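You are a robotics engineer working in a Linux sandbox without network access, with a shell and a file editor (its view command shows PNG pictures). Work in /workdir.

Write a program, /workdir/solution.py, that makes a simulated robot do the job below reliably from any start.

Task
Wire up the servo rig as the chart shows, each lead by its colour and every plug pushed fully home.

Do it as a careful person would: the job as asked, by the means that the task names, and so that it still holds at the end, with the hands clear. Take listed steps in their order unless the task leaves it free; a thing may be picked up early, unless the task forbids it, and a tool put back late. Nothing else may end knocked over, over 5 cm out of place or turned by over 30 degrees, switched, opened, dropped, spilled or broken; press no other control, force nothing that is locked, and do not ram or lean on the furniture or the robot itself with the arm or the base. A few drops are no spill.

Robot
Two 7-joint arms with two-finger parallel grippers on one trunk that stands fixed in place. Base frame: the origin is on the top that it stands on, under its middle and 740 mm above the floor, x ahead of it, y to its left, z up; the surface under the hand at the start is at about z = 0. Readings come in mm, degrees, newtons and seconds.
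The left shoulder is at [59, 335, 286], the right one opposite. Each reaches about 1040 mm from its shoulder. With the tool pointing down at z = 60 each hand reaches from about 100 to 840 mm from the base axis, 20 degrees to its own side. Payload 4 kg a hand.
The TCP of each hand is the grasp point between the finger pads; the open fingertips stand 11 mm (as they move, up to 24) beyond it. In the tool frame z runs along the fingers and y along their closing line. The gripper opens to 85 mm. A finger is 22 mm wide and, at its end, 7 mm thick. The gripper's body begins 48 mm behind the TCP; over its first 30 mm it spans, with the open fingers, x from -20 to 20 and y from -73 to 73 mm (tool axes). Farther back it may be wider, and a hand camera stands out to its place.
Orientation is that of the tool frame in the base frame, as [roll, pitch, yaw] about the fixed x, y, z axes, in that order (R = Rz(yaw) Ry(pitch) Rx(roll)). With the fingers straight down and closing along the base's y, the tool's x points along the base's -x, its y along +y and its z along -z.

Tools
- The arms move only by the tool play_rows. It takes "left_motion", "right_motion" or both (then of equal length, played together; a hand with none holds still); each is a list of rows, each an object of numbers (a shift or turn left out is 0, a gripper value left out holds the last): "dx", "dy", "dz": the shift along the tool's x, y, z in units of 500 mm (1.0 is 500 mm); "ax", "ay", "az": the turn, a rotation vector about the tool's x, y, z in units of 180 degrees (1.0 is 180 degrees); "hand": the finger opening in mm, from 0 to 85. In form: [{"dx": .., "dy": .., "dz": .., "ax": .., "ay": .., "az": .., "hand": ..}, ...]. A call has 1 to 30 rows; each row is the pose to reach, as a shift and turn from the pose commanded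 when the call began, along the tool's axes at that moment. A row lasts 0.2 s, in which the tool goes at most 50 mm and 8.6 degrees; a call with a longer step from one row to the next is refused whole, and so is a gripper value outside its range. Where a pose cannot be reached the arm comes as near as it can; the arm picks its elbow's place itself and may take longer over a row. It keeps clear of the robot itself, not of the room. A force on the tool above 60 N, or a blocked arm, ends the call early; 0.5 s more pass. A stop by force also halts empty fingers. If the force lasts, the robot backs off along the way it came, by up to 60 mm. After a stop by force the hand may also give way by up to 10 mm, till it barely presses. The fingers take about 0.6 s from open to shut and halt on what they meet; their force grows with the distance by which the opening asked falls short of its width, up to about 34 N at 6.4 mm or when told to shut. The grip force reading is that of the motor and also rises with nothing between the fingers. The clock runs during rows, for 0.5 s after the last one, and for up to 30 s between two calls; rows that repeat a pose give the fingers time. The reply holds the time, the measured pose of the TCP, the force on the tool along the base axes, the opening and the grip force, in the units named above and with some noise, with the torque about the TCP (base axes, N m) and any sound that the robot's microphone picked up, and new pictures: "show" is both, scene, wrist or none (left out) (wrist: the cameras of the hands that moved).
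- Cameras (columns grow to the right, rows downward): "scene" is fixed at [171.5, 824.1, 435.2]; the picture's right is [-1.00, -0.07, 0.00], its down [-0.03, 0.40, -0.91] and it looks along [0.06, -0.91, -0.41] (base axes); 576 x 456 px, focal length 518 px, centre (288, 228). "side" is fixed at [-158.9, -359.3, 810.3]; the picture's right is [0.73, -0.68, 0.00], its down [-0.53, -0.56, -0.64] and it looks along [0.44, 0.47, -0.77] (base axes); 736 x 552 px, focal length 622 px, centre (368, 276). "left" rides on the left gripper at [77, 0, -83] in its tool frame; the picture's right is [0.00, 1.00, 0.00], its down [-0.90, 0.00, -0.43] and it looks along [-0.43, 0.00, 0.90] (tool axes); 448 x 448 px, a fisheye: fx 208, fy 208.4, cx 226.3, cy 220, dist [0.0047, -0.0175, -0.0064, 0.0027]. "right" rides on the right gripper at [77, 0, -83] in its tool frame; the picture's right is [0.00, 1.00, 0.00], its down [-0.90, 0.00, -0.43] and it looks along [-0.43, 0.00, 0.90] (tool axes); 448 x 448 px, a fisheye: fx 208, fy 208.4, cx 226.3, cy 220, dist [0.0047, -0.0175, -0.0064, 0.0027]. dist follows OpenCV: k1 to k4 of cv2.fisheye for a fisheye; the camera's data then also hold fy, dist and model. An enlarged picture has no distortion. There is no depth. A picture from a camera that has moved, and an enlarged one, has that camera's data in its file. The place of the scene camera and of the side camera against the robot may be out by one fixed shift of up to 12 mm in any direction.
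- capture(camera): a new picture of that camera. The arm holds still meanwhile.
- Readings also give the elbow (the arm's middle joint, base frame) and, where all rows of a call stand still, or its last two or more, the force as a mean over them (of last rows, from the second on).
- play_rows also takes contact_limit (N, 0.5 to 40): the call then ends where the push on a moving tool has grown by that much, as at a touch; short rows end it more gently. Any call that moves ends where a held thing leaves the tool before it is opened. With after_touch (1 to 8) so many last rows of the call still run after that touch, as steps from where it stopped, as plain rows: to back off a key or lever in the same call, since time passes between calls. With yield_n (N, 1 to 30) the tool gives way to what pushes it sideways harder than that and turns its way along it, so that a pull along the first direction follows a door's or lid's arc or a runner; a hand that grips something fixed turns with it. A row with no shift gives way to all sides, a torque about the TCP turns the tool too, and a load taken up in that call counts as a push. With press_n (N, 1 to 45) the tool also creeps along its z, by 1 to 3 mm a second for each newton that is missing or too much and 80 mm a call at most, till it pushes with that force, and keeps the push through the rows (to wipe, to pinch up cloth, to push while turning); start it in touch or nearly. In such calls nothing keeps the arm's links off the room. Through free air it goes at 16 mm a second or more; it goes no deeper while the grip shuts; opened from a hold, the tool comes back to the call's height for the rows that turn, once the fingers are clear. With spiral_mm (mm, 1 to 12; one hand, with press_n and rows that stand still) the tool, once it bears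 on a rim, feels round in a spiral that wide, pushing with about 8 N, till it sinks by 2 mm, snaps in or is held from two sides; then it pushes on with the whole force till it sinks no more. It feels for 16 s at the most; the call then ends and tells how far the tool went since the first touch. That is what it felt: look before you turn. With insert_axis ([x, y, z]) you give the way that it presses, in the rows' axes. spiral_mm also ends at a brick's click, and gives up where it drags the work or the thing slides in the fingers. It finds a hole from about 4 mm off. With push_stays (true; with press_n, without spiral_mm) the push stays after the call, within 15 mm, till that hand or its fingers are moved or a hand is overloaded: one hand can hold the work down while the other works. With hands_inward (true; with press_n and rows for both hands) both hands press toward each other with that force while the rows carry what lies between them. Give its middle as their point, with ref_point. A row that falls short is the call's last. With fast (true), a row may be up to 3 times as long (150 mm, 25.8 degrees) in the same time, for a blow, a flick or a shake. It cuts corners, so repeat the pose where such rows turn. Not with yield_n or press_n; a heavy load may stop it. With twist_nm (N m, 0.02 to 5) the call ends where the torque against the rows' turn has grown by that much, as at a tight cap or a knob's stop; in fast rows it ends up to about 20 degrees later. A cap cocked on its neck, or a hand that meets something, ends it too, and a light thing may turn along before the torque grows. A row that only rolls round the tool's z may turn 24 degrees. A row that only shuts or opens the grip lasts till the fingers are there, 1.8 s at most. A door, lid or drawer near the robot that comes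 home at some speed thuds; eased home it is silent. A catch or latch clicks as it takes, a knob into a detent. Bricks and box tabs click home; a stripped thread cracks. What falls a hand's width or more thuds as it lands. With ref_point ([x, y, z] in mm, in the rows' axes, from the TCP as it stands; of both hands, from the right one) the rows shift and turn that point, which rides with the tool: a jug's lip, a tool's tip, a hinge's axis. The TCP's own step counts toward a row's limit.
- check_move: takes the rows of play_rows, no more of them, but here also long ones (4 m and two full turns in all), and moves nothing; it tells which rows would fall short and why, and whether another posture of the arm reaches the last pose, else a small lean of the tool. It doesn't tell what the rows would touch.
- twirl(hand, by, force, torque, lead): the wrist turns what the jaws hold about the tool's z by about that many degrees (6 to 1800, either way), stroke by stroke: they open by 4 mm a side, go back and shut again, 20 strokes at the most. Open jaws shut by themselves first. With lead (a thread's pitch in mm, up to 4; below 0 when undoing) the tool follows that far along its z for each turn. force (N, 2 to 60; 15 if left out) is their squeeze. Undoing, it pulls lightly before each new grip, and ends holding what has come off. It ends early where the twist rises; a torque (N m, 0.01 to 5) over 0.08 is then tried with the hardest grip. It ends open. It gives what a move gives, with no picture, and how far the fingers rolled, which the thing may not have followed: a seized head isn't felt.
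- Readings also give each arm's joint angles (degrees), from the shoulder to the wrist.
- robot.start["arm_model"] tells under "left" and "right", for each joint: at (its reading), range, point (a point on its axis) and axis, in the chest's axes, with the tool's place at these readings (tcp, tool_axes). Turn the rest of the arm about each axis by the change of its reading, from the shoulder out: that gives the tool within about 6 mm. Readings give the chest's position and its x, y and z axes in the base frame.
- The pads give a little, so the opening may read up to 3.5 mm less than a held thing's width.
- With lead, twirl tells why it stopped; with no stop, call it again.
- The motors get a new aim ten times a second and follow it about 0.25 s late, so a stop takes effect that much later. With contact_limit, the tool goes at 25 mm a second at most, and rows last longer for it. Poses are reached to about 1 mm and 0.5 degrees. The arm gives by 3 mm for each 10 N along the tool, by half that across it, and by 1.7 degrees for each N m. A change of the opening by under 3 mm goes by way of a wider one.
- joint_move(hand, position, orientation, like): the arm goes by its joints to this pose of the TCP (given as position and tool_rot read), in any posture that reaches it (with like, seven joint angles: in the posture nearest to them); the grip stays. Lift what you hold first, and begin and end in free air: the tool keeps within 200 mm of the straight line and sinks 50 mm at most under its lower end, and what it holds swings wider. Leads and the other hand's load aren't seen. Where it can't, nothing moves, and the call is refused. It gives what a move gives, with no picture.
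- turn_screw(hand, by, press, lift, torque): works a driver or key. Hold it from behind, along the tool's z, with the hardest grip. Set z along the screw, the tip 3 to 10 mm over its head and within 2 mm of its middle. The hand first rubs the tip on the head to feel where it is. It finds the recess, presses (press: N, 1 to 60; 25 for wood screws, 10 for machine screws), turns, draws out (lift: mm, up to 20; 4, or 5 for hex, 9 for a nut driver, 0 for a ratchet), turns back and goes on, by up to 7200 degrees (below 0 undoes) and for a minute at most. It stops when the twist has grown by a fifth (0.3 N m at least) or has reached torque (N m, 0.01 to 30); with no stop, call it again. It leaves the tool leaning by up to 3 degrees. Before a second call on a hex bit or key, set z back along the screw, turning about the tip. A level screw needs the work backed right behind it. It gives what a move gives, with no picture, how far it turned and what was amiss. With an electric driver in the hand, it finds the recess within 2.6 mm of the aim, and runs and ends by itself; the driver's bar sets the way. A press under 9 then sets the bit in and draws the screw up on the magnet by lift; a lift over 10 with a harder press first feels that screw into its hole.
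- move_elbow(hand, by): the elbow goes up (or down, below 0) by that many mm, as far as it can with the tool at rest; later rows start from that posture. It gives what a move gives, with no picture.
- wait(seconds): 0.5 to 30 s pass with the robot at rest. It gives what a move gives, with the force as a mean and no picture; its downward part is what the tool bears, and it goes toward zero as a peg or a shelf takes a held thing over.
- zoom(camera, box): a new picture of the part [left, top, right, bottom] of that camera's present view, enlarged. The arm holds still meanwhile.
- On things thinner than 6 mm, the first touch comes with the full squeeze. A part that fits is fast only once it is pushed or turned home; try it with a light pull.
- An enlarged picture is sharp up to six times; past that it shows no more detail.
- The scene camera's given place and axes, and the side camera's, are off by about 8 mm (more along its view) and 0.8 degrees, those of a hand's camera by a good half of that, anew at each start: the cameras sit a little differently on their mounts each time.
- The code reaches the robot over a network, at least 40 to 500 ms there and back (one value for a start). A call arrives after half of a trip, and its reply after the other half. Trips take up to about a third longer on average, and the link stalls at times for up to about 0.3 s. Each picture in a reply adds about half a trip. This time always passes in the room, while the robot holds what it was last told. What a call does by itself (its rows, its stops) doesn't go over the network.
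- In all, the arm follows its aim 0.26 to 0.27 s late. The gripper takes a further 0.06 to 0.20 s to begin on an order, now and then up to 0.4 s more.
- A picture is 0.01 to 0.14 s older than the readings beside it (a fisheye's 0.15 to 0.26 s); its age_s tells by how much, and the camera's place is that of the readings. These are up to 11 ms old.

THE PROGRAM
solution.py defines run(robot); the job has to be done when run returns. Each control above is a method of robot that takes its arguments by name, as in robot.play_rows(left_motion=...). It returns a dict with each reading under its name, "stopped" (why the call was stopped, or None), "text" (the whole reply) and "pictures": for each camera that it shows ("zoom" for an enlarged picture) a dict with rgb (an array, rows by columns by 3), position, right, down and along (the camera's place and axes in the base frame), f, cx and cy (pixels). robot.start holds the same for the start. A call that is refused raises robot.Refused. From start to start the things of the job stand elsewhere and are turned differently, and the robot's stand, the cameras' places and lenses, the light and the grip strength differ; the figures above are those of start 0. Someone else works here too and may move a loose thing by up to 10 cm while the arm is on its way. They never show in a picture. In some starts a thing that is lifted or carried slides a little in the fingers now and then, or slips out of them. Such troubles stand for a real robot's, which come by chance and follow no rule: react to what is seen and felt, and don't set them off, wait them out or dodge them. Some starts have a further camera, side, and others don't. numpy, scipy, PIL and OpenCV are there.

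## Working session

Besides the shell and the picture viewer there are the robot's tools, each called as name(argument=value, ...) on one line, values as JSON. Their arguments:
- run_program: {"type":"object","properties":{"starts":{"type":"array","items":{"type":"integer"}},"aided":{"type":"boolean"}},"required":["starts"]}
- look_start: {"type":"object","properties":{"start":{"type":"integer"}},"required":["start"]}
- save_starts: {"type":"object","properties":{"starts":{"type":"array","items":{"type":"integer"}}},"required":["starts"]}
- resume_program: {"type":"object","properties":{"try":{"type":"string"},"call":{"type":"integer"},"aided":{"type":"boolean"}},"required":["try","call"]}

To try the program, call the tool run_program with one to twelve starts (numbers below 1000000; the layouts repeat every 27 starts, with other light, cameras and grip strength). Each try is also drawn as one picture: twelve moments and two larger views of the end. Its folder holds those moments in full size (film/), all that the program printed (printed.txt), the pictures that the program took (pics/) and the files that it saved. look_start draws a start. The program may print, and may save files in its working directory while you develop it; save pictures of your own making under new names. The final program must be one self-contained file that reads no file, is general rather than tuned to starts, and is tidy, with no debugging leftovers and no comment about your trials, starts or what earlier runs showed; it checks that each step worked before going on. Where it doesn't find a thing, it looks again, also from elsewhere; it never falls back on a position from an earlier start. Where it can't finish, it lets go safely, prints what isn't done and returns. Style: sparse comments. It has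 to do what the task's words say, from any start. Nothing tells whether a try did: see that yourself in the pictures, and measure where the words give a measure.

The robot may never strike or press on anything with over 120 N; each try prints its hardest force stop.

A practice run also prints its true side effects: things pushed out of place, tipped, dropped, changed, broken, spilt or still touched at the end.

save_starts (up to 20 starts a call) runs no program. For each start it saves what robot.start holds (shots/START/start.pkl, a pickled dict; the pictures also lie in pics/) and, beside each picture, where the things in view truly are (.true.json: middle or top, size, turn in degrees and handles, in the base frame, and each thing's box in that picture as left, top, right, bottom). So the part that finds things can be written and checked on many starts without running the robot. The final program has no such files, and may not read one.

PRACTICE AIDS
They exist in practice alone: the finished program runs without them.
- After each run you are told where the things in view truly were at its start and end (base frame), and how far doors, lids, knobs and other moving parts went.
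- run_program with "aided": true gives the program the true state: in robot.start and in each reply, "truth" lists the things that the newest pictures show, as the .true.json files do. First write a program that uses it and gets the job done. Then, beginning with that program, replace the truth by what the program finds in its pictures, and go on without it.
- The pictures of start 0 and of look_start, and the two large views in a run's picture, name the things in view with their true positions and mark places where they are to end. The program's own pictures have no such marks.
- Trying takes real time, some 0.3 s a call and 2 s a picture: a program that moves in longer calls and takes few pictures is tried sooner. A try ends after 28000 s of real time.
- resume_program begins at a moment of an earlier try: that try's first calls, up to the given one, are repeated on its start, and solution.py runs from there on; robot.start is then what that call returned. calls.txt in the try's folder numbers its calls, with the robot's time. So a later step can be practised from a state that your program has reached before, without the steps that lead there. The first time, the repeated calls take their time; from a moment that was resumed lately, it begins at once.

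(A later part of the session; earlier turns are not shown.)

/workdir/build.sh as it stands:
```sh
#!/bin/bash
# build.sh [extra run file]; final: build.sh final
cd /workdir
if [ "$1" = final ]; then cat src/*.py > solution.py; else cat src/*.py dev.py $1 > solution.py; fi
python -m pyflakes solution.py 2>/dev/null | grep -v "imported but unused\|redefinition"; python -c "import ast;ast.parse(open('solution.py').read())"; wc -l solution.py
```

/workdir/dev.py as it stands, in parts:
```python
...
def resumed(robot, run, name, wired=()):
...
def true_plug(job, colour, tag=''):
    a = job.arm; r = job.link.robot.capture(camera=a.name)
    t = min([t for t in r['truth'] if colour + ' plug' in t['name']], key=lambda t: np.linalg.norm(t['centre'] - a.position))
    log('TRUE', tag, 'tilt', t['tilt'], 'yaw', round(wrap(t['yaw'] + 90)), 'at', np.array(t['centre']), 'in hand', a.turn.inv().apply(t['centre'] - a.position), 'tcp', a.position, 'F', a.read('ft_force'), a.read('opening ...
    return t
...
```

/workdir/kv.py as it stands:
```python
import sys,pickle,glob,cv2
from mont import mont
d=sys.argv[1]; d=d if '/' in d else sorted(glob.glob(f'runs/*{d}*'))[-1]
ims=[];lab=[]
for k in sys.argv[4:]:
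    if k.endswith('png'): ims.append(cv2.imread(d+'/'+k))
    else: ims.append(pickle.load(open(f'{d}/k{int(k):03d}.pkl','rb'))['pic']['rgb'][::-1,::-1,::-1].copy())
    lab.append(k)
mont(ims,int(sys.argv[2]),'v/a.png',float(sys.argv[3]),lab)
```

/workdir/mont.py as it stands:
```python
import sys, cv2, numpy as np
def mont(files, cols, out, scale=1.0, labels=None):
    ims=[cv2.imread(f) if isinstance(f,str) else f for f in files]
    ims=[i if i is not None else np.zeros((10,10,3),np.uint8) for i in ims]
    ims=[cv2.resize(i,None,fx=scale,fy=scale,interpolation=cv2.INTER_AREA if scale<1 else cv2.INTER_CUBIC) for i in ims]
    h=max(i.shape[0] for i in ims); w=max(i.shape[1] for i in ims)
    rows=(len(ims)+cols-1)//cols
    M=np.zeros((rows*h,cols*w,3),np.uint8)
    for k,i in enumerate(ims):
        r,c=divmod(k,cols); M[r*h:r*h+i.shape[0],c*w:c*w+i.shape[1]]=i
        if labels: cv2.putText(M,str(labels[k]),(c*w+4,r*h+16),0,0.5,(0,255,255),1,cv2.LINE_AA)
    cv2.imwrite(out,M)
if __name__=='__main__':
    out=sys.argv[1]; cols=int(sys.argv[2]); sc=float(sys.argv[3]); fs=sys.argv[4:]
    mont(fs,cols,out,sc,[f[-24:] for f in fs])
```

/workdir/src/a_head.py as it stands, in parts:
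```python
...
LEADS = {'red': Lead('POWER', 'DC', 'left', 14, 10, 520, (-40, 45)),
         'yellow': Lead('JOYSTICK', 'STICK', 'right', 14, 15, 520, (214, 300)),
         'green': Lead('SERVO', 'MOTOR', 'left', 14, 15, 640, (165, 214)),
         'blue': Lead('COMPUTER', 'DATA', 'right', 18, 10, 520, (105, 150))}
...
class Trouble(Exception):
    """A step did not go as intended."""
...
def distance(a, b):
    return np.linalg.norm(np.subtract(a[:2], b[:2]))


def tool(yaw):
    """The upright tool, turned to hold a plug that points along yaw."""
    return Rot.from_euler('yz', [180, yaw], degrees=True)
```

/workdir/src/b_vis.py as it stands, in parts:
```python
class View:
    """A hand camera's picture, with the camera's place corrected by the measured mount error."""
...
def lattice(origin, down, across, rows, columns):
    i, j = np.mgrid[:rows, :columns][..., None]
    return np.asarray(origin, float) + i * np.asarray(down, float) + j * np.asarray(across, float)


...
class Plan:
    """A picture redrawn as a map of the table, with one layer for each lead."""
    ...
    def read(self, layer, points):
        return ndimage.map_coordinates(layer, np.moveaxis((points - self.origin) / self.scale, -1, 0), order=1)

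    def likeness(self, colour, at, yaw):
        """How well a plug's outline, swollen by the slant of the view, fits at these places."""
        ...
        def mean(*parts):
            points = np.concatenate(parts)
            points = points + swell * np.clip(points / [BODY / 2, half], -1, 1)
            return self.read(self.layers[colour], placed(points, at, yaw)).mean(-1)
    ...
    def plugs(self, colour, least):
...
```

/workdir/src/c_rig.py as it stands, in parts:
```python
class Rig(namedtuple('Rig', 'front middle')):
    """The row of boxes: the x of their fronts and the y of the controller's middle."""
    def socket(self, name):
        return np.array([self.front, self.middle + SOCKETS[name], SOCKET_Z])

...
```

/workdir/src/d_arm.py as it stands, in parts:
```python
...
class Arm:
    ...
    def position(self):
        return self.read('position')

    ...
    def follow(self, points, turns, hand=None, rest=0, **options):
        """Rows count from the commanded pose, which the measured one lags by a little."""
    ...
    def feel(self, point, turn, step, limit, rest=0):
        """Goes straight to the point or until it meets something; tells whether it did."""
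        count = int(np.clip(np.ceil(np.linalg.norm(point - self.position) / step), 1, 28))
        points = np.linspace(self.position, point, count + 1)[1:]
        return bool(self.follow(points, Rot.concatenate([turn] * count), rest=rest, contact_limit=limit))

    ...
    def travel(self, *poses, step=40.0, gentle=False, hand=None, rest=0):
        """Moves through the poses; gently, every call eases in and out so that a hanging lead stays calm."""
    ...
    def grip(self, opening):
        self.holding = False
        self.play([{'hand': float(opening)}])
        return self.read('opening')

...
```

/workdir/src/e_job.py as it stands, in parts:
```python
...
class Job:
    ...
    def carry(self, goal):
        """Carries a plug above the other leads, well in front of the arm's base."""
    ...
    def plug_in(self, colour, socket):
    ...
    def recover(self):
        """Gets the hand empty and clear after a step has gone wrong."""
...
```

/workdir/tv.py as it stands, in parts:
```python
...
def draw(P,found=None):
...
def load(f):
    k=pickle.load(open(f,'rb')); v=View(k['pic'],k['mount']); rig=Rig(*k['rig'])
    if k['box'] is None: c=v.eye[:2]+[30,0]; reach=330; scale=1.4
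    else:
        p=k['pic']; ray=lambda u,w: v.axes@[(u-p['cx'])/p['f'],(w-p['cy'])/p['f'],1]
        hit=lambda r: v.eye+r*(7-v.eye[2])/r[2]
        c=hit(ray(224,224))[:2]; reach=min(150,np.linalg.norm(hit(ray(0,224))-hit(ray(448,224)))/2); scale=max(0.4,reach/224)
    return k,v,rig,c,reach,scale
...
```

```bash
cd /workdir && sed 's/ J \[[^]]*\]//; s/ r\[.* b\[\(.*\) b\[/ b[\1 b[/' runs/023_start4/log.txt | cut -c1-170 | grep -v "^> \(take\|find\|hover\)\|^< \(room\|take\|find\|hover\)" | head -90
```

```text
> carry [324.54 -69.92 110.00 0]
  #1 354s r 3 [323.8 -69.  109.5] [-180.    0. -180.] F [-0. -0. -0.] o 0.0 19.6  
!! TROUBLE in carry the plug has slipped from the fingers
> plug_in blue DATA
  #2 356s r 4 [334.4 -21.9 192.2] [180.  -0. 180.] F [-1.  0.  0.] o 50.8 0.1  
  #3 [k001] right capture   b[431, -275, 29]/0,92 b[378, -127, 9]/-8,90
< plugs blue 0.45 = [P(380.7,-128.2/3 0.70)]
  #4 [k002] right zoom [108, 160, 210, 262]  b[431, -275, 29]/0,92 b[378, -127, 9]/-8,90
< plugs blue 0.50 = [P(380.2,-129.1/3 0.80)]
> grasp blue P(380.2,-129.1/3 0.80)
  #5 358s r 5 [ 381.1 -131.6  119. ] [ 180.    0. -178.] F [ 0. -0.  0.] o 31.8 0.1  
  #6 [k003] right zoom [163, 130, 295, 262]  b[431, -275, 29]/0,92 b[378, -127, 9]/-8,90
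< plugs blue 0.50 = [P(380.3,-127.6/5 0.78)]
  #7 360s r 3 [ 375.9 -128.5   57.4] [-180.    0. -175.] F [-0. -1.  0.] o 32.7 0.1  
  #8 361s r 6 [ 376.5 -127.8   31.4] [-180.   -0. -175.] F [ 0. -0. -0.] o 32.7 0.0  
  #9 363s r 1 [ 377.  -127.5   31.8] [-180.   -0. -175.] F [ 0. -0. -1.] o 15.4 0.0  
  #10 367s r 18 [ 376.6 -128.3   24.1] [-180.    0. -176.] F [-2. -3. 15.] o 16.2 1.0  
  #11 368s r 1 [ 376.6 -127.2   24.3] [-180.    0. -175.] F [-4. -2. 17.] o 14.0 23.6  
  #12 368s r 1 [ 376.9 -127.6   45.7] [-180.    0. -175.] F [ 0. -0. -0.] o 14.0 23.5  
> carry [324.54 -69.92 110.00 0]
  #13 370s r 5 [324.3 -70.7 106.9] [-180.    0. -180.] F [-1. -1. -1.] o 14.0 23.8  
  #14 378s r 22 [323.1 -70.4 109.9] [ 120.   -0. -180.] F [ 0.  0. -0.] o 14.0 23.5  
  #15 378s r 1 [323.5 -72.8  66.1] [ 120.   -0. -180.] F [-1. -0. -0.] o 14.0 23.6  
  #16 382s r 16 [324.4 -68.8  25. ] [ 120.    0. -180.] F [-1. -0.  1.] o 14.0 23.8  STOP stopped in row 16 (right hand): the force on the tool changed by as much as was 
TRUE down tilt 90 yaw 0 at [326. -55.  17.] in hand [-1.6 -0.  16. ] tcp [324.4 -68.8  25. ] F [-0.7 -0.4  0.8] 14.0 23.8
  #17 384s r 1 [324.1 -67.7  26.7] [ 120.    0. -180.] F [1. 2. 5.] o 23.6 0.0  
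TRUE open tilt 90 yaw 48 at [313. -27.   9.] in hand [11.1  4.9 44.1] tcp [324.1 -67.7  26.7] F [0.8 2.3 4.7] 23.6 0.0
  #18 387s r 10 [ 324.3 -100.    49.7] [ 120.   -0. -180.] F [-0.  1. -0.] o 23.9 0.0  
TRUE away tilt 90 yaw 48 at [313. -27.   9.] in hand [11.2  1.8 83.6] tcp [ 324.3 -100.    49.7] F [-0.2  0.7 -0.5] 23.9 0.0
  #19 388s r 1 [ 323.3 -100.4   95.1] [120.   0. 180.] F [-0.  0. -0.] o 23.9 0.1  
  #20 391s r 10 [326.4 -70.4 130.1] [-180.    0.  180.] F [-0. -0. -0.] o 23.9 0.0  
TRUE up tilt 90 yaw 48 at [313. -27.   9.] in hand [ 13.6  43.4 121.1] tcp [326.4 -70.4 130.1] F [-0.5 -0.2 -0.5] 23.9 0.0
!! TROUBLE in grasp rolled
> recover
  #21 392s r 1 [326.3 -70.4 129. ] [-180.    0.  180.] F [-0.  0.  0.] o 29.8 0.1  
  #22 393s r 1 [328.2 -71.9 130. ] [-180.    0.  180.] F [-0. -1.  1.] o 29.8 0.1  
> plug_in blue DATA
  #23 394s r 3 [337.2 -20.2 191.8] [-180.    0.  180.] F [-1.  1.  0.] o 50.0 0.2  
  #24 [k004] right capture   b[431, -275, 29]/0,92 b[313, -27, 9]/48,90
< plugs blue 0.45 = [P(312.6,-26.1/65 0.71)]
  #25 [k005] right zoom [161, 101, 285, 225]  b[431, -275, 29]/0,92 b[313, -27, 9]/48,90
< plugs blue 0.50 = [P(314.3,-26.8/62 0.77)]
> grasp blue P(314.3,-26.8/62 0.77)
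  #26 397s r 10 [311.8 -25.9 118.7] [ 180.    0. -118.] F [-1. -0. -1.] o 31.7 0.0  
  #27 [k006] right zoom [160, 135, 286, 261]  b[431, -275, 29]/0,92 b[313, -27, 9]/48,90
< plugs blue 0.50 = [P(314.5,-24.9/61 0.78)]
  #28 399s r 3 [311.5 -28.1  53.8] [ 180.   -0. -119.] F [1. 0. 0.] o 31.7 0.1  
  #29 400s r 5 [312.6 -29.1  32.3] [ 180.   -0. -119.] F [ 0. -0. -0.] o 31.7 0.0  
  #30 401s r 1 [312.6 -29.1  32.3] [ 180.   -0. -119.] F [-0. -1. -0.] o 16.3 0.0  
  #31 406s r 19 [311.8 -28.5  24.2] [ 180.    0. -119.] F [-2. -2. 15.] o 16.3 0.0  
  #32 407s r 1 [312.9 -28.6  24.1] [ 180.    0. -119.] F [-2. -3. 14.] o 13.9 23.7  
  #33 408s r 1 [309.9 -28.9  47.4] [-180.    0. -119.] F [ 0. -0.  0.] o 13.9 23.7  
> carry [324.54 -69.92 110.00 0]
  #34 411s r 11 [323.3 -69.1 109.1] [-180.    0. -180.] F [ 0.  0. -1.] o 13.9 23.9  
  #35 414s r 22 [324.4 -70.5 109.3] [-92.  -0. 180.] F [-1. -1.  1.] o 13.9 23.8  
  #36 REFUSED play_rows was refused: row 1 steps farther than a row can; nothing moved
!! TROUBLE in grasp play_rows was refused: row 1 steps farther than a row can; nothing moved
> recover
  #37 418s r 15 [324.5 -70.9  59.1] [-180.    0. -180.] F [-0. -1. -1.] o 13.9 23.8  
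  #38 420s r 9 [325.  -71.7  32.1] [-180.    0. -180.] F [0. 0. 2.] o 13.9 23.6  STOP stopped in row 9 (right hand): the force on the tool changed by as much as was asked
  #39 422s r 1 [325.  -71.7  32. ] [-180.    0. -180.] F [-0. -0.  0.] o 29.9 0.1  
  #40 423s r 3 [325.5 -73.5 128.8] [ 180.    0. -180.] F [ 0. -2.  0.] o 29.9 0.1  
> plug_in blue DATA
  #41 424s r 4 [337.5 -19.8 187.4] [180.   0. 180.] F [0. 0. 0.] o 49.9 0.1  
  #42 [k007] right capture   b[431, -275, 30]/0,91 b[334, -65, 9]/21,90
< plugs blue 0.45 = [P(334.7,-65.3/35 0.73)]
  #43 [k008] right zoom [135, 119, 255, 239]  b[431, -275, 30]/0,91 b[334, -65, 9]/21,90
< plugs blue 0.50 = [P(335.0,-64.1/37 0.81)]
> grasp blue P(335.0,-64.1/37 0.81)
  #44 427s r 7 [334.7 -64.9 119.2] [-180.   -0. -143.] F [-0. -1. -0.] o 32.2 0.1  
  #45 [k009] right zoom [163, 133, 293, 263]  b[431, -275, 30]/0,91 b[334, -65, 9]/21,90
< plugs blue 0.50 = [P(334.4,-62.7/38 0.78)]
  #46 428s r 3 [332.6 -65.1  56.1] [-180.   -0. -142.] F [-0.  0.  0.] o 32.2 0.1  
  #47 430s r 5 [331.1 -64.7  31.5] [-180.   -0. -142.] F [-0.  0.  1.] o 32.2 0.1  
  #48 431s r 1 [331.  -64.2  31.6] [ 180.    0. -142.] F [ 0.  0. -1.] o 16.0 0.1  
  #49 435s r 18 [329.8 -64.6  24.3] [ 180.    0. -142.] F [-2. -1. 14.] o 16.0 0.0  
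  #50 436s r 1 [330.7 -65.3  24.2] [ 180.    0. -142.] F [-1. -2. 14.] o 13.8 23.5  
  #51 437s r 1 [330.4 -65.2  48.1] [ 180.    0. -142.] F [ 1. -0.  1.] o 13.8 23.8  
> carry [324.54 -69.92 110.00 0]
  #52 439s r 7 [323.6 -70.6 110.4] [-180.    0. -180.] F [ 1.  0. -0.] o 13.8 23.6  
  #53 443s r 22 [323.7 -69.7 109.1] [ -92.   -0. -180.] F [-0. -1. -0.] o 13.8 24.2  
  #54 REFUSED play_rows was refused: row 1 steps farther than a row can; nothing moved
!! TROUBLE in grasp play_rows was refused: row 1 steps farther than a row can; nothing moved
> recover
  #55 446s r 15 [324.9 -69.7  59.3] [180.   0. 180.] F [-0.  1.  0.] o 13.8 23.6  
  #56 449s r 9 [325.4 -69.2  25.7] [180.   0. 180.] F [ 1. -1.  2.] o 13.8 24.2  STOP stopped in row 9 (right hand): the force on the tool changed by as much as was asked
  #57 450s r 1 [325.4 -69.3  25.7] [180.   0. 180.] F [-0.  0.  1.] o 30.0 0.0  
  #58 451s r 3 [324.3 -73.7 129.9] [ 180.   -0. -180.] F [0. 0. 1.] o 30.0 0.1  
```

```bash
cd /workdir && python - <<'E'
import pickle,json,glob
k=pickle.load(open('runs/023_start4/k004.pkl','rb'))
for t in k['truth']:
    if 'blue' in t['name']: print(t)
for s in range(27):
    T={}
    for f in glob.glob(f'shots/{s}/pics/*.true.json')+glob.glob(f'shots/{s}/*.true.json'):
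        d=json.load(open(f)); d=d if isinstance(d,list) else d.get('things',d)
        for t in d:
            if 'lead' in t['name']: T[t['name'][0]]=t
    print(s,[(c,round(t['centre'][2])) for c,t in T.items() if t['centre'][2]>4.5],end='; ')
E
python kv.py 023_start4 4 0.72 1 3 4 6 7 9 film/00.png 2>/dev/null || python kv.py 023_start4 3 0.8 1 4 7 3 6 9
```

```text
{'name': 'blue lead', 'centre': [254.0, -201.0, 6.0], 'corners': [[159.0, -199.0, 2.0], [188.0, -261.0, 2.0], [410.0, -275.0, 29.0], [303.0, -45.0, 9.0]], 'top_z': 29.0}
{'name': 'blue plug', 'centre': [431.0, -275.0, 29.0], 'size': [18.0, 14.0, 46.0], 'yaw': -90.0, 'tilt': 92, 'foot_top_z': [22.0, 37.0]}
{'name': 'blue plug', 'centre': [313.0, -27.0, 9.0], 'size': [18.0, 14.0, 46.0], 'yaw': -42.0, 'tilt': 90, 'foot_top_z': [0.0, 18.0]}
0 []; 1 [('r', 5), ('y', 5)]; 2 []; 3 []; 4 [('r', 5), ('b', 25)]; 5 []; 6 []; 7 [('b', 5)]; 8 []; 9 [('r', 5)]; 10 []; 11 []; 12 []; 13 []; 14 [('b', 7)]; 15 []; 16 []; 17 []; 18 []; 19 []; 20 []; 21 []; 22 []; 23 [('b', 6)]; 24 []; 25 []; 26 []; 
```

View /workdir/v/a.png

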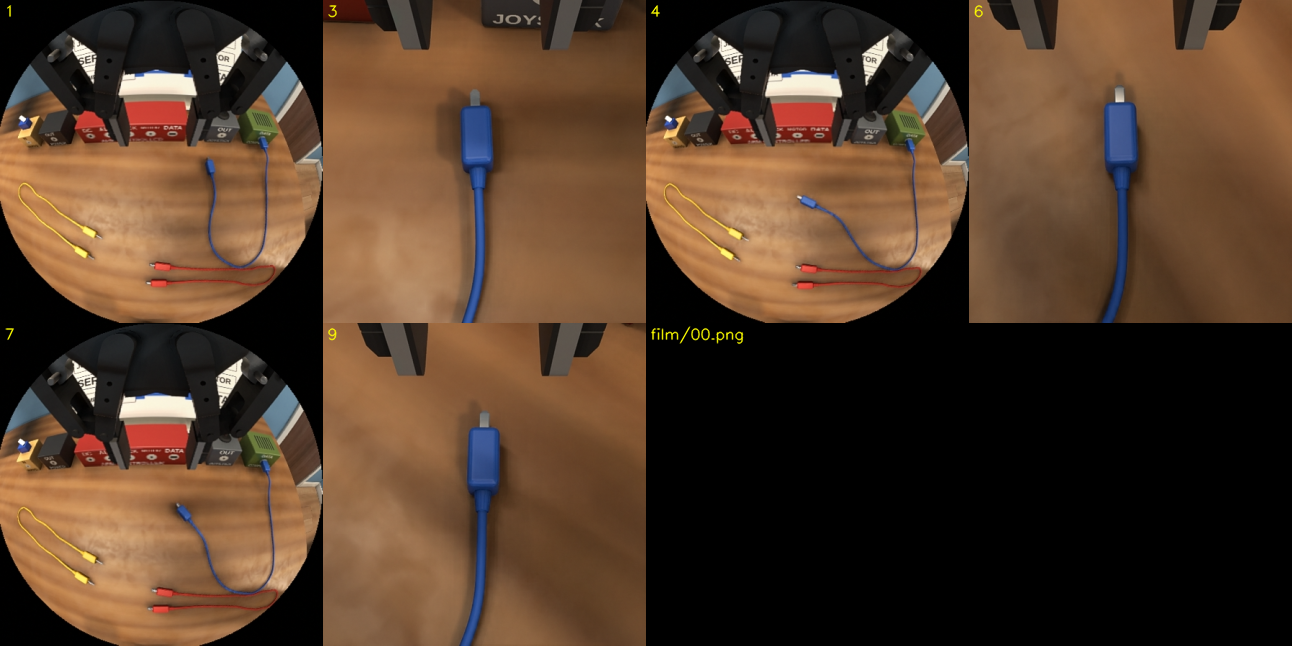

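```bash
cd /workdir && cat > x.py <<'E'

def roll(job, angle, bend=0, spin=0):
    arm = job.arm
    spot = np.array([job.rig.front - 120, job.rig.middle - 150, 80])
    job.carry([*spot, 0])
    if bend:
        top = np.array([job.rig.front - 190, job.rig.middle - 220, 300])
        arm.travel([*top, 0])
        turns = Rot.from_euler('y', np.r_[np.linspace(0, bend, 10)[1:], [bend] * 5, np.linspace(bend, 0, 10)[1:]][:, None], degrees=True) * tool(0)
        arm.follow(np.tile(top, (len(turns), 1)), turns)
        arm.travel([*spot, 0], step=20)
    turns = Rot.from_euler('x', np.linspace(0, angle, 12)[1:, None], degrees=True) * tool(0)
    arm.follow(np.linspace(spot, spot - [0, 0, 35], 11), turns)
    arm.feel(spot - [0, 0, 65], turns[-1], 3, 3)
    arm.follow((arm.position + [0, 0, 3])[None], turns[-1:])
    true_plug(job, 'blue', 'down')
    arm.grip(19)
    true_plug(job, 'blue', 'open')
    arm.feel(arm.position + turns[-1].apply([0, 0, -30]), turns[-1], 2, 15)
    true_plug(job, 'blue', 'away')
    arm.follow((arm.position + [0, 0, 45])[None], turns[-1:])
    arm.travel([*spot[:2], 130, 0])
    job.expected['blue'] = spot
    raise Trouble('rolled')

def run(robot):
    job = resumed(robot, '021_start4', 'right', ['COMPUTER', 'JOYSTICK'])
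    plan = [(-62,), (62,), (-62, 50), (62, 50), (-62, 50)]
    Job.roll_over = lambda self, c: roll(self, *plan.pop(0))
    job.recover()
    while plan:
        try: job.plug_in('blue', 'DATA'); break
        except Trouble: job.recover()
E
./build.sh x.py
```

```text
878 solution.py
```

resume_program(try="021_start4", call=181, aided=true)

```text
start 4: the program ran to its end; ended at 647 s after 166 calls; force stops 0; side effects: none; picture: runs/024_start4/film.png
truly, at the start (base frame, mm): red lead middle [186.0, -169.0, 5.0]; red plug middle [169.0, -17.0, 7.0], turned 6.0 degrees; red plug middle [192.0, -27.0, 7.0], turned 0.0 degrees; yellow lead middle [276.0, 253.0, 3.0]; yellow plug middle [204.0, 120.0, 7.0], turned 160.0 degrees; yellow plug middle [245.0, 105.0, 7.0], turned 160.0 degrees; green lead middle [222.0, -158.0, 3.0]; green plug middle [285.0, 12.0, 7.0], turned -24.0 degrees; green plug middle [324.0, -9.0, 7.0], turned -28.0 degrees; blue lead middle [419.0, 315.0, 25.0]; blue plug middle [353.0, 188.0, 7.0], turned 162.0 degrees; blue plug middle [395.0, 175.0, 7.0], turned 162.0 degrees; wiring chart middle [625.0, -10.0, 161.0], turned -91.0 degrees; purple t-shirt middle [617.0, 550.0, 345.0]; light switch rocker middle [734.0, -450.0, 403.0], turned to 7.0 degrees (shut -7.0, open 7.0)
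truly, at the end (base frame, mm): red lead middle [144.0, -168.0, 3.0]; red plug middle [157.0, -21.0, 7.0], turned -1.0 degrees; red plug middle [190.0, -28.0, 7.0], turned -16.0 degrees; yellow lead middle [275.0, 253.0, 3.0]; yellow plug middle [202.0, 122.0, 7.0], turned 159.0 degrees; yellow plug middle [245.0, 105.0, 7.0], turned 160.0 degrees; green lead middle [294.0, 751.0, 4.0]; green plug middle [326.0, 963.0, 7.0], turned 5.0 degrees; blue lead middle [346.0, -155.0, 15.0]; blue plug middle [431.0, -275.0, 30.0], turned -91.0 degrees; blue plug middle [431.0, -50.0, 30.0], turned -90.0 degrees; wiring chart middle [625.0, -10.0, 161.0], turned -91.0 degrees; purple t-shirt middle [617.0, 550.0, 345.0]
truly, parts that move: light switch rocker turns from -7 (shut) to 7 (open) degrees: 7 at the start, 7 to 7 on the way, 7 at the end
```

```bash
cd /workdir && sed 's/ J \[[^]]*\]//; s/ r\[.* b\[\(.*\) b\[/ b[\1 b[/' runs/024_start4/log.txt | cut -c1-150 | grep "TRUE\|TROUBLE\|HEARD\|zoom\|< push\|< grasp"
```

```text
  #5 [k002] right zoom [107, 160, 209, 262]  b[431, -275, 29]/0,92 b[378, -127, 9]/-8,90
  #7 [k003] right zoom [161, 132, 291, 262]  b[431, -275, 29]/0,92 b[378, -127, 9]/-8,90
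TRUE down tilt 90 yaw -180 at [ 325. -124.   21.] in hand [-0.6 -0.3 15.2] tcp [ 324.4 -110.5   27.9] F [-0.3  0.4 -1.1] 14.3 23.6
TRUE open tilt 90 yaw -15 at [ 331. -134.    9.] in hand [-6.8  5.7 29.8] tcp [ 324.1 -110.4   28. ] F [-0.3 -0.1 -0.1] 18.8 0.1
TRUE away tilt 90 yaw -15 at [ 331. -134.    9.] in hand [-7.4  5.3 59.1] tcp [323.8 -84.3  41.4] F [-0.5 -0.7  0.4] 18.8 0.1
!! TROUBLE in grasp rolled
  #26 [k005] right zoom [93, 124, 205, 236]  b[431, -275, 29]/0,92 b[331, -134, 9]/-15,90
  #28 [k006] right zoom [163, 132, 293, 262]  b[431, -275, 29]/0,92 b[331, -134, 9]/-15,90
TRUE down tilt 91 yaw -3 at [327. -95.  20.] in hand [-3.2  0.3 15.7] tcp [ 323.7 -109.    27. ] F [0.2 0.  0.3] 13.8 23.7
TRUE open tilt 90 yaw 32 at [321. -68.   9.] in hand [ 2.9  2.3 44.6] tcp [ 323.7 -108.7   27.5] F [-0.8  0.  -0.2] 19.2 0.1
TRUE away tilt 90 yaw 32 at [321. -68.   9.] in hand [ 1.7  4.  73.6] tcp [ 322.8 -135.    39.8] F [-0.3  1.1 -0.2] 18.9 0.2
!! TROUBLE in grasp rolled
  #47 [k008] right zoom [135, 111, 255, 231]  b[431, -275, 30]/0,92 b[321, -68, 9]/32,90
  #49 [k009] right zoom [160, 131, 290, 261]  b[431, -275, 30]/0,92 b[321, -68, 9]/32,90
TRUE down tilt 90 yaw -180 at [ 326. -123.   21.] in hand [-1.7 -0.1 14.8] tcp [ 324.3 -109.9   27.8] F [-0.2  0.5 -0.2] 14.0 24.1
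TRUE open tilt 80 yaw 163 at [ 328. -126.   19.] in hand [-3.4  0.5 18.1] tcp [ 324.6 -110.2   27.8] F [ 0.7  1.  -0.4] 19.4 0.0
TRUE away tilt 71 yaw 112 at [ 330. -129.   13.] in hand [-5.9  5.3 54.5] tcp [324.4 -83.4  43.3] F [-0.2 -0.8  0.7] 18.7 0.1
!! TROUBLE in grasp rolled
  #71 [k011] right zoom [96, 126, 208, 238]  b[431, -275, 30]/-1,91 b[330, -129, 13]/112,71
  #73 [k012] right zoom [165, 133, 293, 261]  b[431, -275, 30]/-1,91 b[330, -129, 13]/112,71
TRUE down tilt 82 yaw 19 at [326. -98.  23.] in hand [-0.9 -0.3 11.4] tcp [ 325.1 -107.9   28.6] F [-0.8  1.   0.2] 14.0 24.1
TRUE open tilt 56 yaw 82 at [346. -87.  14.] in hand [-20.9  -3.   25.5] tcp [ 325.  -108.1   28.5] F [-0.7 -0.5  0.5] 18.9 0.0
TRUE away tilt 53 yaw 82 at [ 350. -114.   15.] in hand [-25.  -14.6  31.1] tcp [ 324.8 -134.6   42.4] F [ 0.3 -0.6  0.4] 18.9 0.0
!! TROUBLE in grasp rolled
  #93 510s r 4 [334.1 -19.8 189.9] [-180.    0. -180.] F [-0.  1. -0.] o 50.0 0.0 HEARD thud 
  #95 [k014] right zoom [166, 176, 276, 286]  b[431, -275, 30]/-1,91 b[417, -29, 7]/85,90
  #98 [k015] right zoom [163, 131, 293, 261]  b[431, -275, 30]/-1,91 b[417, -29, 7]/85,90
!! TROUBLE in nudge there was no room to grip the blue plug
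  #109 [k017] right zoom [165, 167, 277, 279]  b[431, -275, 30]/-1,91 b[405, -29, 7]/88,90
  #112 [k018] right zoom [161, 131, 293, 263]  b[431, -275, 30]/-1,91 b[405, -29, 7]/88,90
!! TROUBLE in nudge there was no room to grip the blue plug
  #123 [k020] right zoom [164, 162, 278, 276]  b[431, -275, 30]/-1,91 b[395, -29, 7]/88,90
  #126 [k021] right zoom [162, 129, 294, 261]  b[431, -275, 30]/-1,91 b[395, -29, 7]/88,90
!! TROUBLE in nudge there was no room to grip the blue plug
  #137 [k023] right zoom [162, 157, 276, 271]  b[431, -275, 30]/-1,91 b[388, -29, 7]/90,90
  #140 [k024] right zoom [162, 130, 294, 262]  b[431, -275, 30]/-1,91 b[388, -29, 7]/90,90
< grasp = [17.00 17.20 True]
TRUE held tilt 90 yaw 90 at [389. -29.  29.] in hand [-3.3 -0.5 17.3] tcp [388.5 -32.3  46.3] F [0.1 0.  0.2] 18.0 23.5
  #151 644s r 16 [429.2 -49.7  46.8] [ 180.   -1. -180.] F [ 0.  1. -1.] o 18.0 23.5 HEARD snap STOP stopped in row 16 (right hand): the force on the 
< push = True
```

```bash
cd /workdir && ls runs/021_start4/film shots/4/pics; python - <<'E'
import cv2,pickle
from mont import mont
ims=[cv2.imread('shots/4/pics/'+f) for f in ['000_scene.png']]
for r,n in [('021_start4',20),('021_start4',27),('024_start4',10),('024_start4',12),('024_start4',13)]:
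    ims.append(pickle.load(open(f'runs/{r}/k{n:03d}.pkl','rb'))['pic']['rgb'][::-1,::-1,::-1].copy())
ims=[cv2.resize(i,(448,448)) for i in ims]
mont(ims,3,'v/a.png',1,['']*6)
E
```

```text
runs/021_start4/film:
00_0s.png
01_29s.png
02_57s.png
03_80s.png
04_109s.png
05_143s.png
06_187s.png
07_243s.png
08_304s.png
09_377s.png
10_470s.png
11_556s.png

shots/4/pics:
000_left.json
000_left.png
000_left.true.json
000_right.json
000_right.png
000_right.true.json
000_scene.json
000_scene.png
000_scene.true.json
000_side.json
000_side.png
000_side.true.json
```

View /workdir/v/a.png

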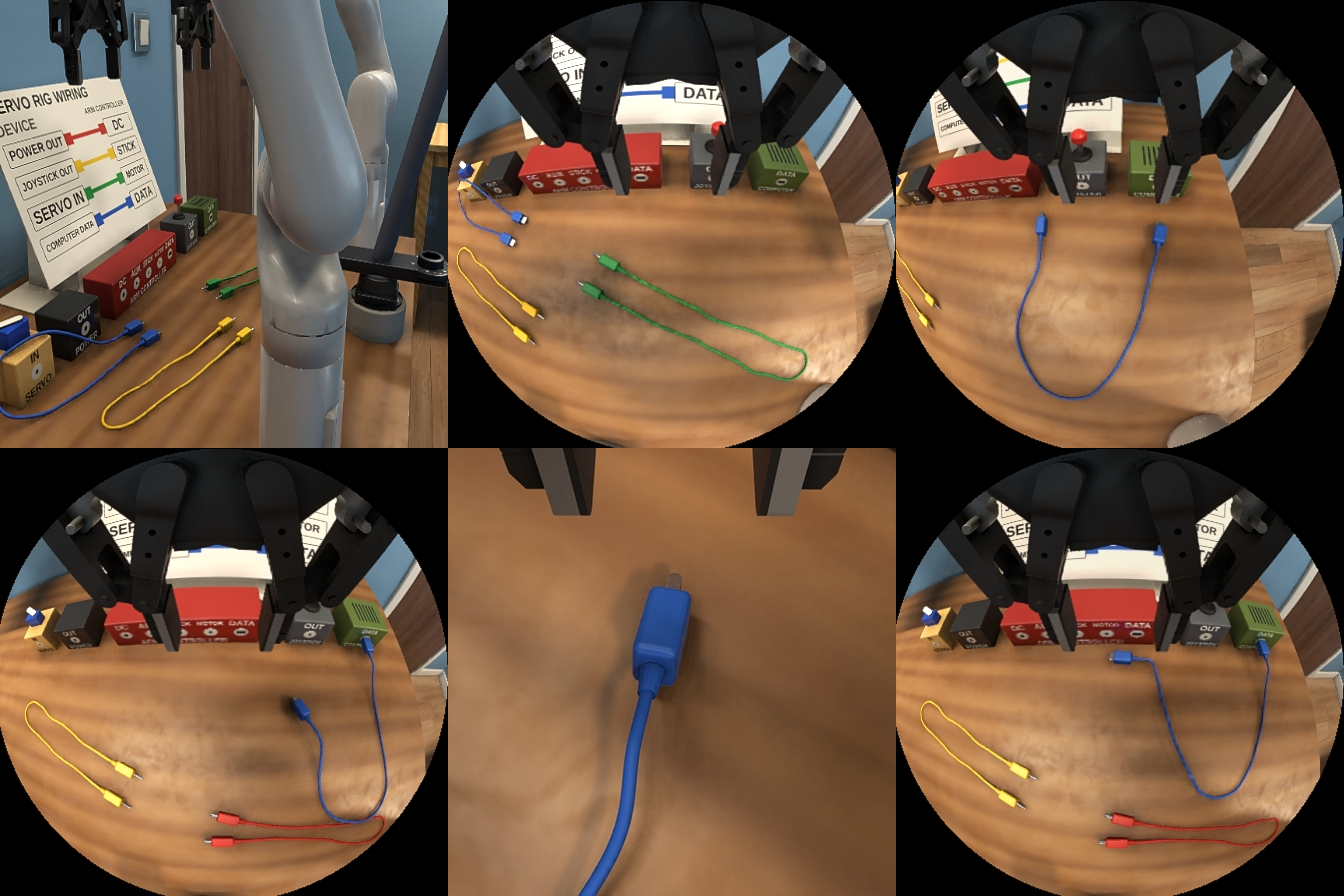

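```bash
cd /workdir && cat > x.py <<'E'

def roll(job, sign, bend=60):
    arm = job.arm
    spot = np.array([job.rig.front - 120, job.rig.middle - 150, 60])
    top = spot + [-80, sign * 80, 240]
    arm.travel([*top, 0], step=25)
    turns = Rot.from_euler('y', bend * np.minimum(1, 1.5 * np.sin(np.linspace(0, np.pi, 31)))[1:, None] ** 1, degrees=True) * tool(0)
    turns = Rot.from_euler('y', np.interp(np.arange(30), [-1, 8, 20, 29], [0, bend, bend, 0])[:, None], degrees=True) * tool(0)
    arm.follow(np.tile(top, (len(turns), 1)), turns)
    arm.travel([*spot, 0], step=20)
    turns = Rot.from_euler('x', np.linspace(0, sign * 62, 12)[1:, None], degrees=True) * tool(0)
    arm.follow(np.linspace(spot, spot - [0, 0, 32], 11), turns)
    true_plug(job, 'blue', 'down')
    arm.grip(19)
    true_plug(job, 'blue', 'open')
    arm.feel(arm.position + turns[-1].apply([0, 0, -60]), turns[-1], 3, 15)
    true_plug(job, 'blue', 'away')
    arm.travel([*arm.position[:2], 130, 0])
    job.expected['blue'] = spot
    raise Trouble('rolled')

def run(robot):
    job = resumed(robot, '021_start4', 'right', ['COMPUTER', 'JOYSTICK'])
    plan = [(-1,), (-1,), (-1,), (1,)]
    Job.roll_over = lambda self, c: roll(self, *plan.pop(0))
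    job.recover()
    for k in range(5):
        try: job.plug_in('blue', 'DATA'); break
        except Trouble: job.recover()
E
./build.sh x.py
```

```text
874 solution.py
```

resume_program(try="021_start4", call=181, aided=true)

```text
start 4: the program ran to its end; ended at 442 s after 45 calls; force stops 0; side effects: none; picture: runs/025_start4/film.png
truly, at the start (base frame, mm): red lead middle [186.0, -169.0, 5.0]; red plug middle [169.0, -17.0, 7.0], turned 6.0 degrees; red plug middle [192.0, -27.0, 7.0], turned 0.0 degrees; yellow lead middle [276.0, 253.0, 3.0]; yellow plug middle [204.0, 120.0, 7.0], turned 160.0 degrees; yellow plug middle [245.0, 105.0, 7.0], turned 160.0 degrees; green lead middle [222.0, -158.0, 3.0]; green plug middle [285.0, 12.0, 7.0], turned -24.0 degrees; green plug middle [324.0, -9.0, 7.0], turned -28.0 degrees; blue lead middle [419.0, 315.0, 25.0]; blue plug middle [353.0, 188.0, 7.0], turned 162.0 degrees; blue plug middle [395.0, 175.0, 7.0], turned 162.0 degrees; wiring chart middle [625.0, -10.0, 161.0], turned -91.0 degrees; purple t-shirt middle [617.0, 550.0, 345.0]; light switch rocker middle [734.0, -450.0, 403.0], turned to 7.0 degrees (shut -7.0, open 7.0)
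truly, at the end (base frame, mm): red lead middle [146.0, -168.0, 3.0]; red plug middle [157.0, -21.0, 7.0], turned 0.0 degrees; red plug middle [191.0, -28.0, 7.0], turned -9.0 degrees; yellow lead middle [275.0, 253.0, 3.0]; yellow plug middle [202.0, 122.0, 7.0], turned 159.0 degrees; yellow plug middle [245.0, 105.0, 7.0], turned 160.0 degrees; green lead middle [294.0, 751.0, 4.0]; green plug middle [326.0, 963.0, 7.0], turned 5.0 degrees; blue lead middle [351.0, -139.0, 13.0]; blue plug middle [431.0, -275.0, 30.0], turned -91.0 degrees; blue plug middle [431.0, -50.0, 30.0], turned -90.0 degrees; wiring chart middle [625.0, -10.0, 161.0], turned -91.0 degrees; purple t-shirt middle [617.0, 550.0, 345.0]
truly, parts that move: light switch rocker turns from -7 (shut) to 7 (open) degrees: 7 at the start, 7 to 7 on the way, 7 at the end
```

```bash
cd /workdir && sed 's/ J \[[^]]*\]//; s/ r\[.* b\[\(.*\) b\[/ b[\1 b[/' runs/025_start4/log.txt | cut -c1-130 | grep "TRUE\|TROUBLE\|HEARD\|capture\|< push\|< grasp\| r 30"
```

```text
  #4 [k001] right capture   b[431, -275, 29]/0,92 b[378, -127, 9]/-8,90
  #15 380s r 30 [ 244.7 -189.3  300.2] [-180.    0.  180.] F [-0.  0. -1.] o 14.3 23.5  
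TRUE down tilt 91 yaw -178 at [ 327. -123.   20.] in hand [-2.6  0.2 17.1] tcp [ 324.4 -107.9   28.1] F [0.5 1.  4.4] 14.3 23.5
TRUE open tilt 76 yaw 176 at [ 339. -122.   21.] in hand [-14.6   0.8  16. ] tcp [ 324.4 -108.1   29. ] F [-0.2 -1.6  3.7] 19.4 0.
TRUE away tilt 69 yaw 178 at [338. -69.  44.] in hand [-13.7   2.9  16. ] tcp [324.4 -56.3  54.2] F [-0.5 -0.2 -0.3] 19.4 0.0
!! TROUBLE in grasp rolled
  #24 [k004] right capture   b[431, -275, 30]/0,91 b[384, -90, 10]/96,82
< grasp = [17.00 17.40 True]
TRUE held tilt 90 yaw 95 at [382. -93.  31.] in hand [-1.6  0.4 17.3] tcp [382.6 -94.6  48.3] F [ 0.3  0.3 -0.1] 17.8 23.9
  #39 439s r 15 [429.8 -49.9  47.6] [-180.   -1. -180.] F [-17.  -4.   7.] o 17.8 23.8 HEARD snap 
< push = True
```

```bash
cd /workdir && cat > x.py <<'E'

def roll(job, sign, bend=60):
    arm = job.arm
    spot = np.array([job.rig.front - 120, job.rig.middle - 150, 50])
    top = spot + [-80, 0, 250]
    arm.travel([*top, 0], step=25)
    turns = Rot.from_euler('y', np.interp(np.arange(30), [-1, 8, 20, 29], [0, bend, bend, 0])[:, None], degrees=True) * tool(0)
    arm.follow(np.tile(top, (len(turns), 1)), turns)
    arm.travel([*spot, 0], step=20)
    turns = Rot.from_euler('x', np.linspace(0, sign, 12)[1:, None], degrees=True) * tool(0)
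    arm.follow(np.linspace(spot, spot - [0, 0, 18], 11), turns)
    true_plug(job, 'blue', 'down')
    arm.grip(34)
    true_plug(job, 'blue', 'open')
    arm.travel([*arm.position[:2], 130, 0])
    true_plug(job, 'blue', 'away')
    job.expected['blue'] = spot
    raise Trouble('rolled')

def run(robot):
    job = resumed(robot, '021_start4', 'right', ['COMPUTER', 'JOYSTICK'])
    plan = PLAN
    Job.roll_over = lambda self, c: roll(self, *plan.pop(0))
    job.recover()
    for k in range(4):
        try: job.plug_in('blue', 'DATA'); break
        except Trouble: job.recover()
PLAN = [(-45,), (-45,), (-45,), (-45,)]
E
./build.sh x.py
```

```text
873 solution.py
```

resume_program(try="021_start4", call=181, aided=true)

```text
start 4: the program ran to its end; ended at 467 s after 66 calls; force stops 0; side effects: none; picture: runs/026_start4/film.png
truly, at the start (base frame, mm): red lead middle [186.0, -169.0, 5.0]; red plug middle [169.0, -17.0, 7.0], turned 6.0 degrees; red plug middle [192.0, -27.0, 7.0], turned 0.0 degrees; yellow lead middle [276.0, 253.0, 3.0]; yellow plug middle [204.0, 120.0, 7.0], turned 160.0 degrees; yellow plug middle [245.0, 105.0, 7.0], turned 160.0 degrees; green lead middle [222.0, -158.0, 3.0]; green plug middle [285.0, 12.0, 7.0], turned -24.0 degrees; green plug middle [324.0, -9.0, 7.0], turned -28.0 degrees; blue lead middle [419.0, 315.0, 25.0]; blue plug middle [353.0, 188.0, 7.0], turned 162.0 degrees; blue plug middle [395.0, 175.0, 7.0], turned 162.0 degrees; wiring chart middle [625.0, -10.0, 161.0], turned -91.0 degrees; purple t-shirt middle [617.0, 550.0, 345.0]; light switch rocker middle [734.0, -450.0, 403.0], turned to 7.0 degrees (shut -7.0, open 7.0)
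truly, at the end (base frame, mm): red lead middle [146.0, -168.0, 3.0]; red plug middle [157.0, -21.0, 7.0], turned 0.0 degrees; red plug middle [191.0, -28.0, 7.0], turned -9.0 degrees; yellow lead middle [275.0, 253.0, 3.0]; yellow plug middle [202.0, 122.0, 7.0], turned 159.0 degrees; yellow plug middle [245.0, 105.0, 7.0], turned 160.0 degrees; green lead middle [294.0, 751.0, 4.0]; green plug middle [326.0, 963.0, 7.0], turned 5.0 degrees; blue lead middle [342.0, -175.0, 27.0]; blue plug middle [431.0, -275.0, 30.0], turned -91.0 degrees; blue plug middle [431.0, -50.0, 30.0], turned 90.0 degrees; wiring chart middle [625.0, -10.0, 161.0], turned -91.0 degrees; purple t-shirt middle [617.0, 550.0, 345.0]
truly, parts that move: light switch rocker turns from -7 (shut) to 7 (open) degrees: 7 at the start, 7 to 7 on the way, 7 at the end
```

```bash
cd /workdir && sed 's/ J \[[^]]*\]//; s/ r\[.* b\[\(.*\) b\[/ b[\1 b[/' runs/026_start4/log.txt | cut -c1-130 | grep "TRUE\|TROUBLE\|HEARD\|capture\|< push\|< grasp"
```

```text
  #4 [k001] right capture   b[431, -275, 29]/0,92 b[378, -127, 9]/-8,90
TRUE down tilt 90 yaw -180 at [ 327. -120.   20.] in hand [-1.9 -0.1 15.6] tcp [ 325.1 -109.    31. ] F [-0.8 -0.3  1. ] 14.0 24.2
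TRUE open tilt 78 yaw 82 at [ 340. -135.   14.] in hand [-14.8  -6.   30. ] tcp [ 325.4 -109.5   31.1] F [-0.1 -2.5  2.4] 34.2 0.1
TRUE away tilt 77 yaw 101 at [ 344. -134.   13.] in hand [-19.2 -23.8 118.3] tcp [ 323.9 -110.7  131.2] F [-0.4 -0.7  0.2] 34.2 0.
!! TROUBLE in grasp rolled
  #23 [k004] right capture   b[431, -275, 30]/0,92 b[344, -134, 13]/101,77
TRUE down tilt 79 yaw 157 at [ 324. -116.   24.] in hand [ 0.5 -0.1 11.9] tcp [ 324.5 -107.5   32.3] F [-0.3  0.3 -0.3] 14.1 23.7
TRUE open tilt 90 yaw 158 at [ 322. -127.    9.] in hand [ 2.3  3.2 30. ] tcp [ 324.4 -108.    32.4] F [-0.1 -0.5 -0.6] 33.7 0.1
TRUE away tilt 90 yaw 157 at [ 322. -125.    9.] in hand [  0.7 -20.1 119.9] tcp [ 322.5 -105.5  129. ] F [0.4 0.1 0.1] 33.9 0.1
!! TROUBLE in grasp rolled
  #44 [k007] right capture   b[431, -275, 30]/-1,91 b[322, -125, 9]/157,90
< grasp = [17.00 17.20 True]
TRUE held tilt 90 yaw 159 at [ 324. -124.   29.] in hand [-2.9  0.3 17.3] tcp [ 321.2 -123.2   46.3] F [0.7 0.4 0.2] 18.0 23.4
  #57 465s r 15 [428.5 -49.5  46.9] [-180.   -1. -180.] F [-1.  0.  0.] o 18.0 23.9 HEARD snap STOP stopped in row 15 (right hand)
< push = True
```

```bash
cd /workdir && cat > ts.py <<'E'
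exec(open('/workdir/tv.py').read())
order=[(c,s) for c in ('red','green','yellow','blue') for s in (LEADS[c].device,LEADS[c].port)]
ims=[];lab=[]
for r in sys.argv[1:]:
    fs=sorted(glob.glob(f'runs/{r}/k*.pkl'))[-8:]; out=[]
    for f,(c,s) in zip(fs,order):
        k=pickle.load(open(f,'rb')); v=View(k['pic'],k['mount']); rig=Rig(*k['rig']); h=rig.socket(s)
        P=Plan(v,rig,h-[20,0,0],60,height=30)
        shifts=np.arange(-14,4,0.25); at=h[:2]+np.c_[shifts-13,0*shifts]
        sc=P.likeness(c,at,0.0)
        F=[p for p in P.plugs(c,0.3) if distance(p.at,h)<30]
        out.append(f"{shifts[sc.argmax()]:+.1f}/{sc.max():.2f}")
        if r==sys.argv[1]: ims+=[cv2.resize(i,(200,200)) for i in draw(P,{c:F})]; lab+=[s,'']
    print(r,*out)
mont(ims,6,'v/a.png',1,lab)
E
python ts.py 021_start{15,12,14,18,22,23,25,3,5}
```

```text
021_start15 -6.0/0.79 -6.2/0.74 -6.0/0.72 -6.2/0.88 -6.2/0.89 -6.2/0.88 -6.2/0.80 -6.2/0.89
021_start12 -6.0/0.90 -6.2/0.75 -6.0/0.89 -6.0/0.83 -6.2/0.88 -6.2/0.89 -6.2/0.88 -6.0/0.85
021_start14 -6.2/0.87 -6.2/0.78 -6.2/0.81 -6.2/0.89 -6.0/0.90 -6.0/0.90 -6.0/0.75 -6.0/0.88
021_start18 -6.2/0.90 -6.2/0.80 -6.2/0.90 -6.2/0.75 -6.0/0.90 -6.0/0.91 -6.2/0.88 -6.0/0.88
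021_start22 -6.0/0.90 -6.2/0.79 -6.0/0.86 -6.0/0.86 -6.0/0.89 -6.0/0.84 -6.0/0.72 -6.0/0.85
021_start23 -6.2/0.77 -6.2/0.77 -6.0/0.79 -6.2/0.87 -6.0/0.89 -6.0/0.89 -6.0/0.78 -6.0/0.86
021_start25 -7.0/0.87 -6.0/0.81 -6.2/0.90 -6.0/0.87 -6.2/0.90 -6.5/0.78 -6.0/0.84 -6.2/0.88
021_start3 -6.2/0.85 -6.0/0.83 -6.0/0.86 -6.0/0.89 -6.2/0.90 -6.2/0.89 -6.2/0.70 -6.0/0.87
021_start5 -6.0/0.82 -6.0/0.82 -6.2/0.91 -6.0/0.88 -6.2/0.89 -6.0/0.76 -6.2/0.80 -6.2/0.66
```

View /workdir/v/a.png

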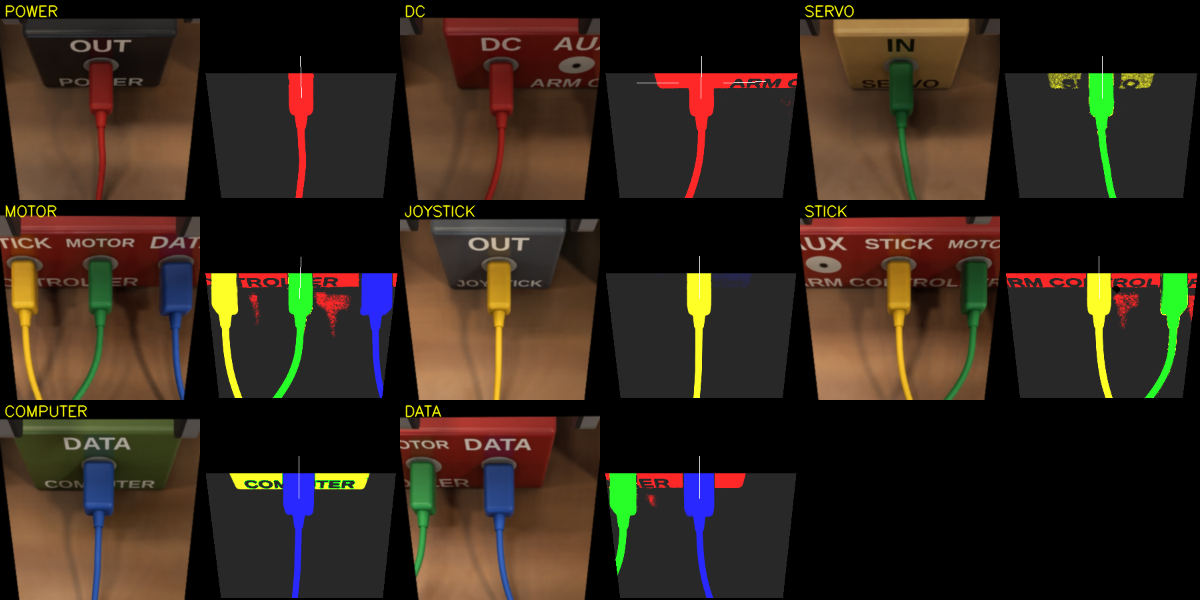

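```bash
cd /workdir && cat > ts.py <<'E'
exec(open('/workdir/tv.py').read())
order=[(c,s) for c in ('red','green','yellow','blue') for s in (LEADS[c].device,LEADS[c].port)]
for r in sys.argv[1:]:
    fs=sorted(glob.glob(f'runs/{r}/k*.pkl'))[-8:]; out=[]
    for f,(c,s) in zip(fs,order):
        k=pickle.load(open(f,'rb')); v=View(k['pic'],k['mount']); rig=Rig(*k['rig']); h=rig.socket(s)
        P=Plan(v,rig,h-[20,0,0],60,height=30)
        backs=np.arange(20,55,0.25); half=LEADS[c].width/2-2
        cover=P.read(P.layers[c],lattice(h[:2]-[20,half],[-0.25,0],[0,half/5],len(backs),11)).mean(1)
        out.append(f"{backs[(cover<0.8).argmax()]:.1f}/{cover[:16].mean():.2f}")
    print(r,*out)
E
python ts.py 021_start{15,12,14,18,22,23,25,3,5}
```

```text
021_start15 29.5/1.00 30.0/1.00 30.0/1.00 29.0/1.00 29.5/1.00 29.2/1.00 29.2/1.00 30.0/1.00
021_start12 29.5/1.00 29.2/1.00 28.8/1.00 28.5/1.00 29.2/1.00 29.5/1.00 29.5/1.00 28.5/1.00
021_start14 29.8/1.00 30.2/1.00 29.2/1.00 30.0/1.00 29.8/1.00 29.5/1.00 29.2/1.00 29.2/1.00
021_start18 29.8/1.00 30.0/1.00 29.5/1.00 29.5/1.00 30.0/1.00 29.8/1.00 29.8/1.00 29.5/1.00
021_start22 29.2/1.00 29.2/1.00 29.0/1.00 29.5/1.00 29.5/1.00 29.5/1.00 29.5/1.00 29.5/1.00
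021_start23 29.8/1.00 30.0/1.00 29.8/1.00 29.8/1.00 29.0/1.00 29.0/1.00 28.5/1.00 28.5/1.00
021_start25 23.8/0.98 30.0/1.00 30.0/1.00 29.2/1.00 30.0/1.00 24.0/0.99 29.2/1.00 29.5/1.00
021_start3 29.8/1.00 30.0/1.00 29.8/1.00 29.5/1.00 29.5/1.00 29.8/1.00 28.8/1.00 29.0/1.00
021_start5 30.2/1.00 30.5/1.00 30.0/1.00 30.2/1.00 29.2/1.00 29.2/1.00 28.5/1.00 29.2/1.00
```

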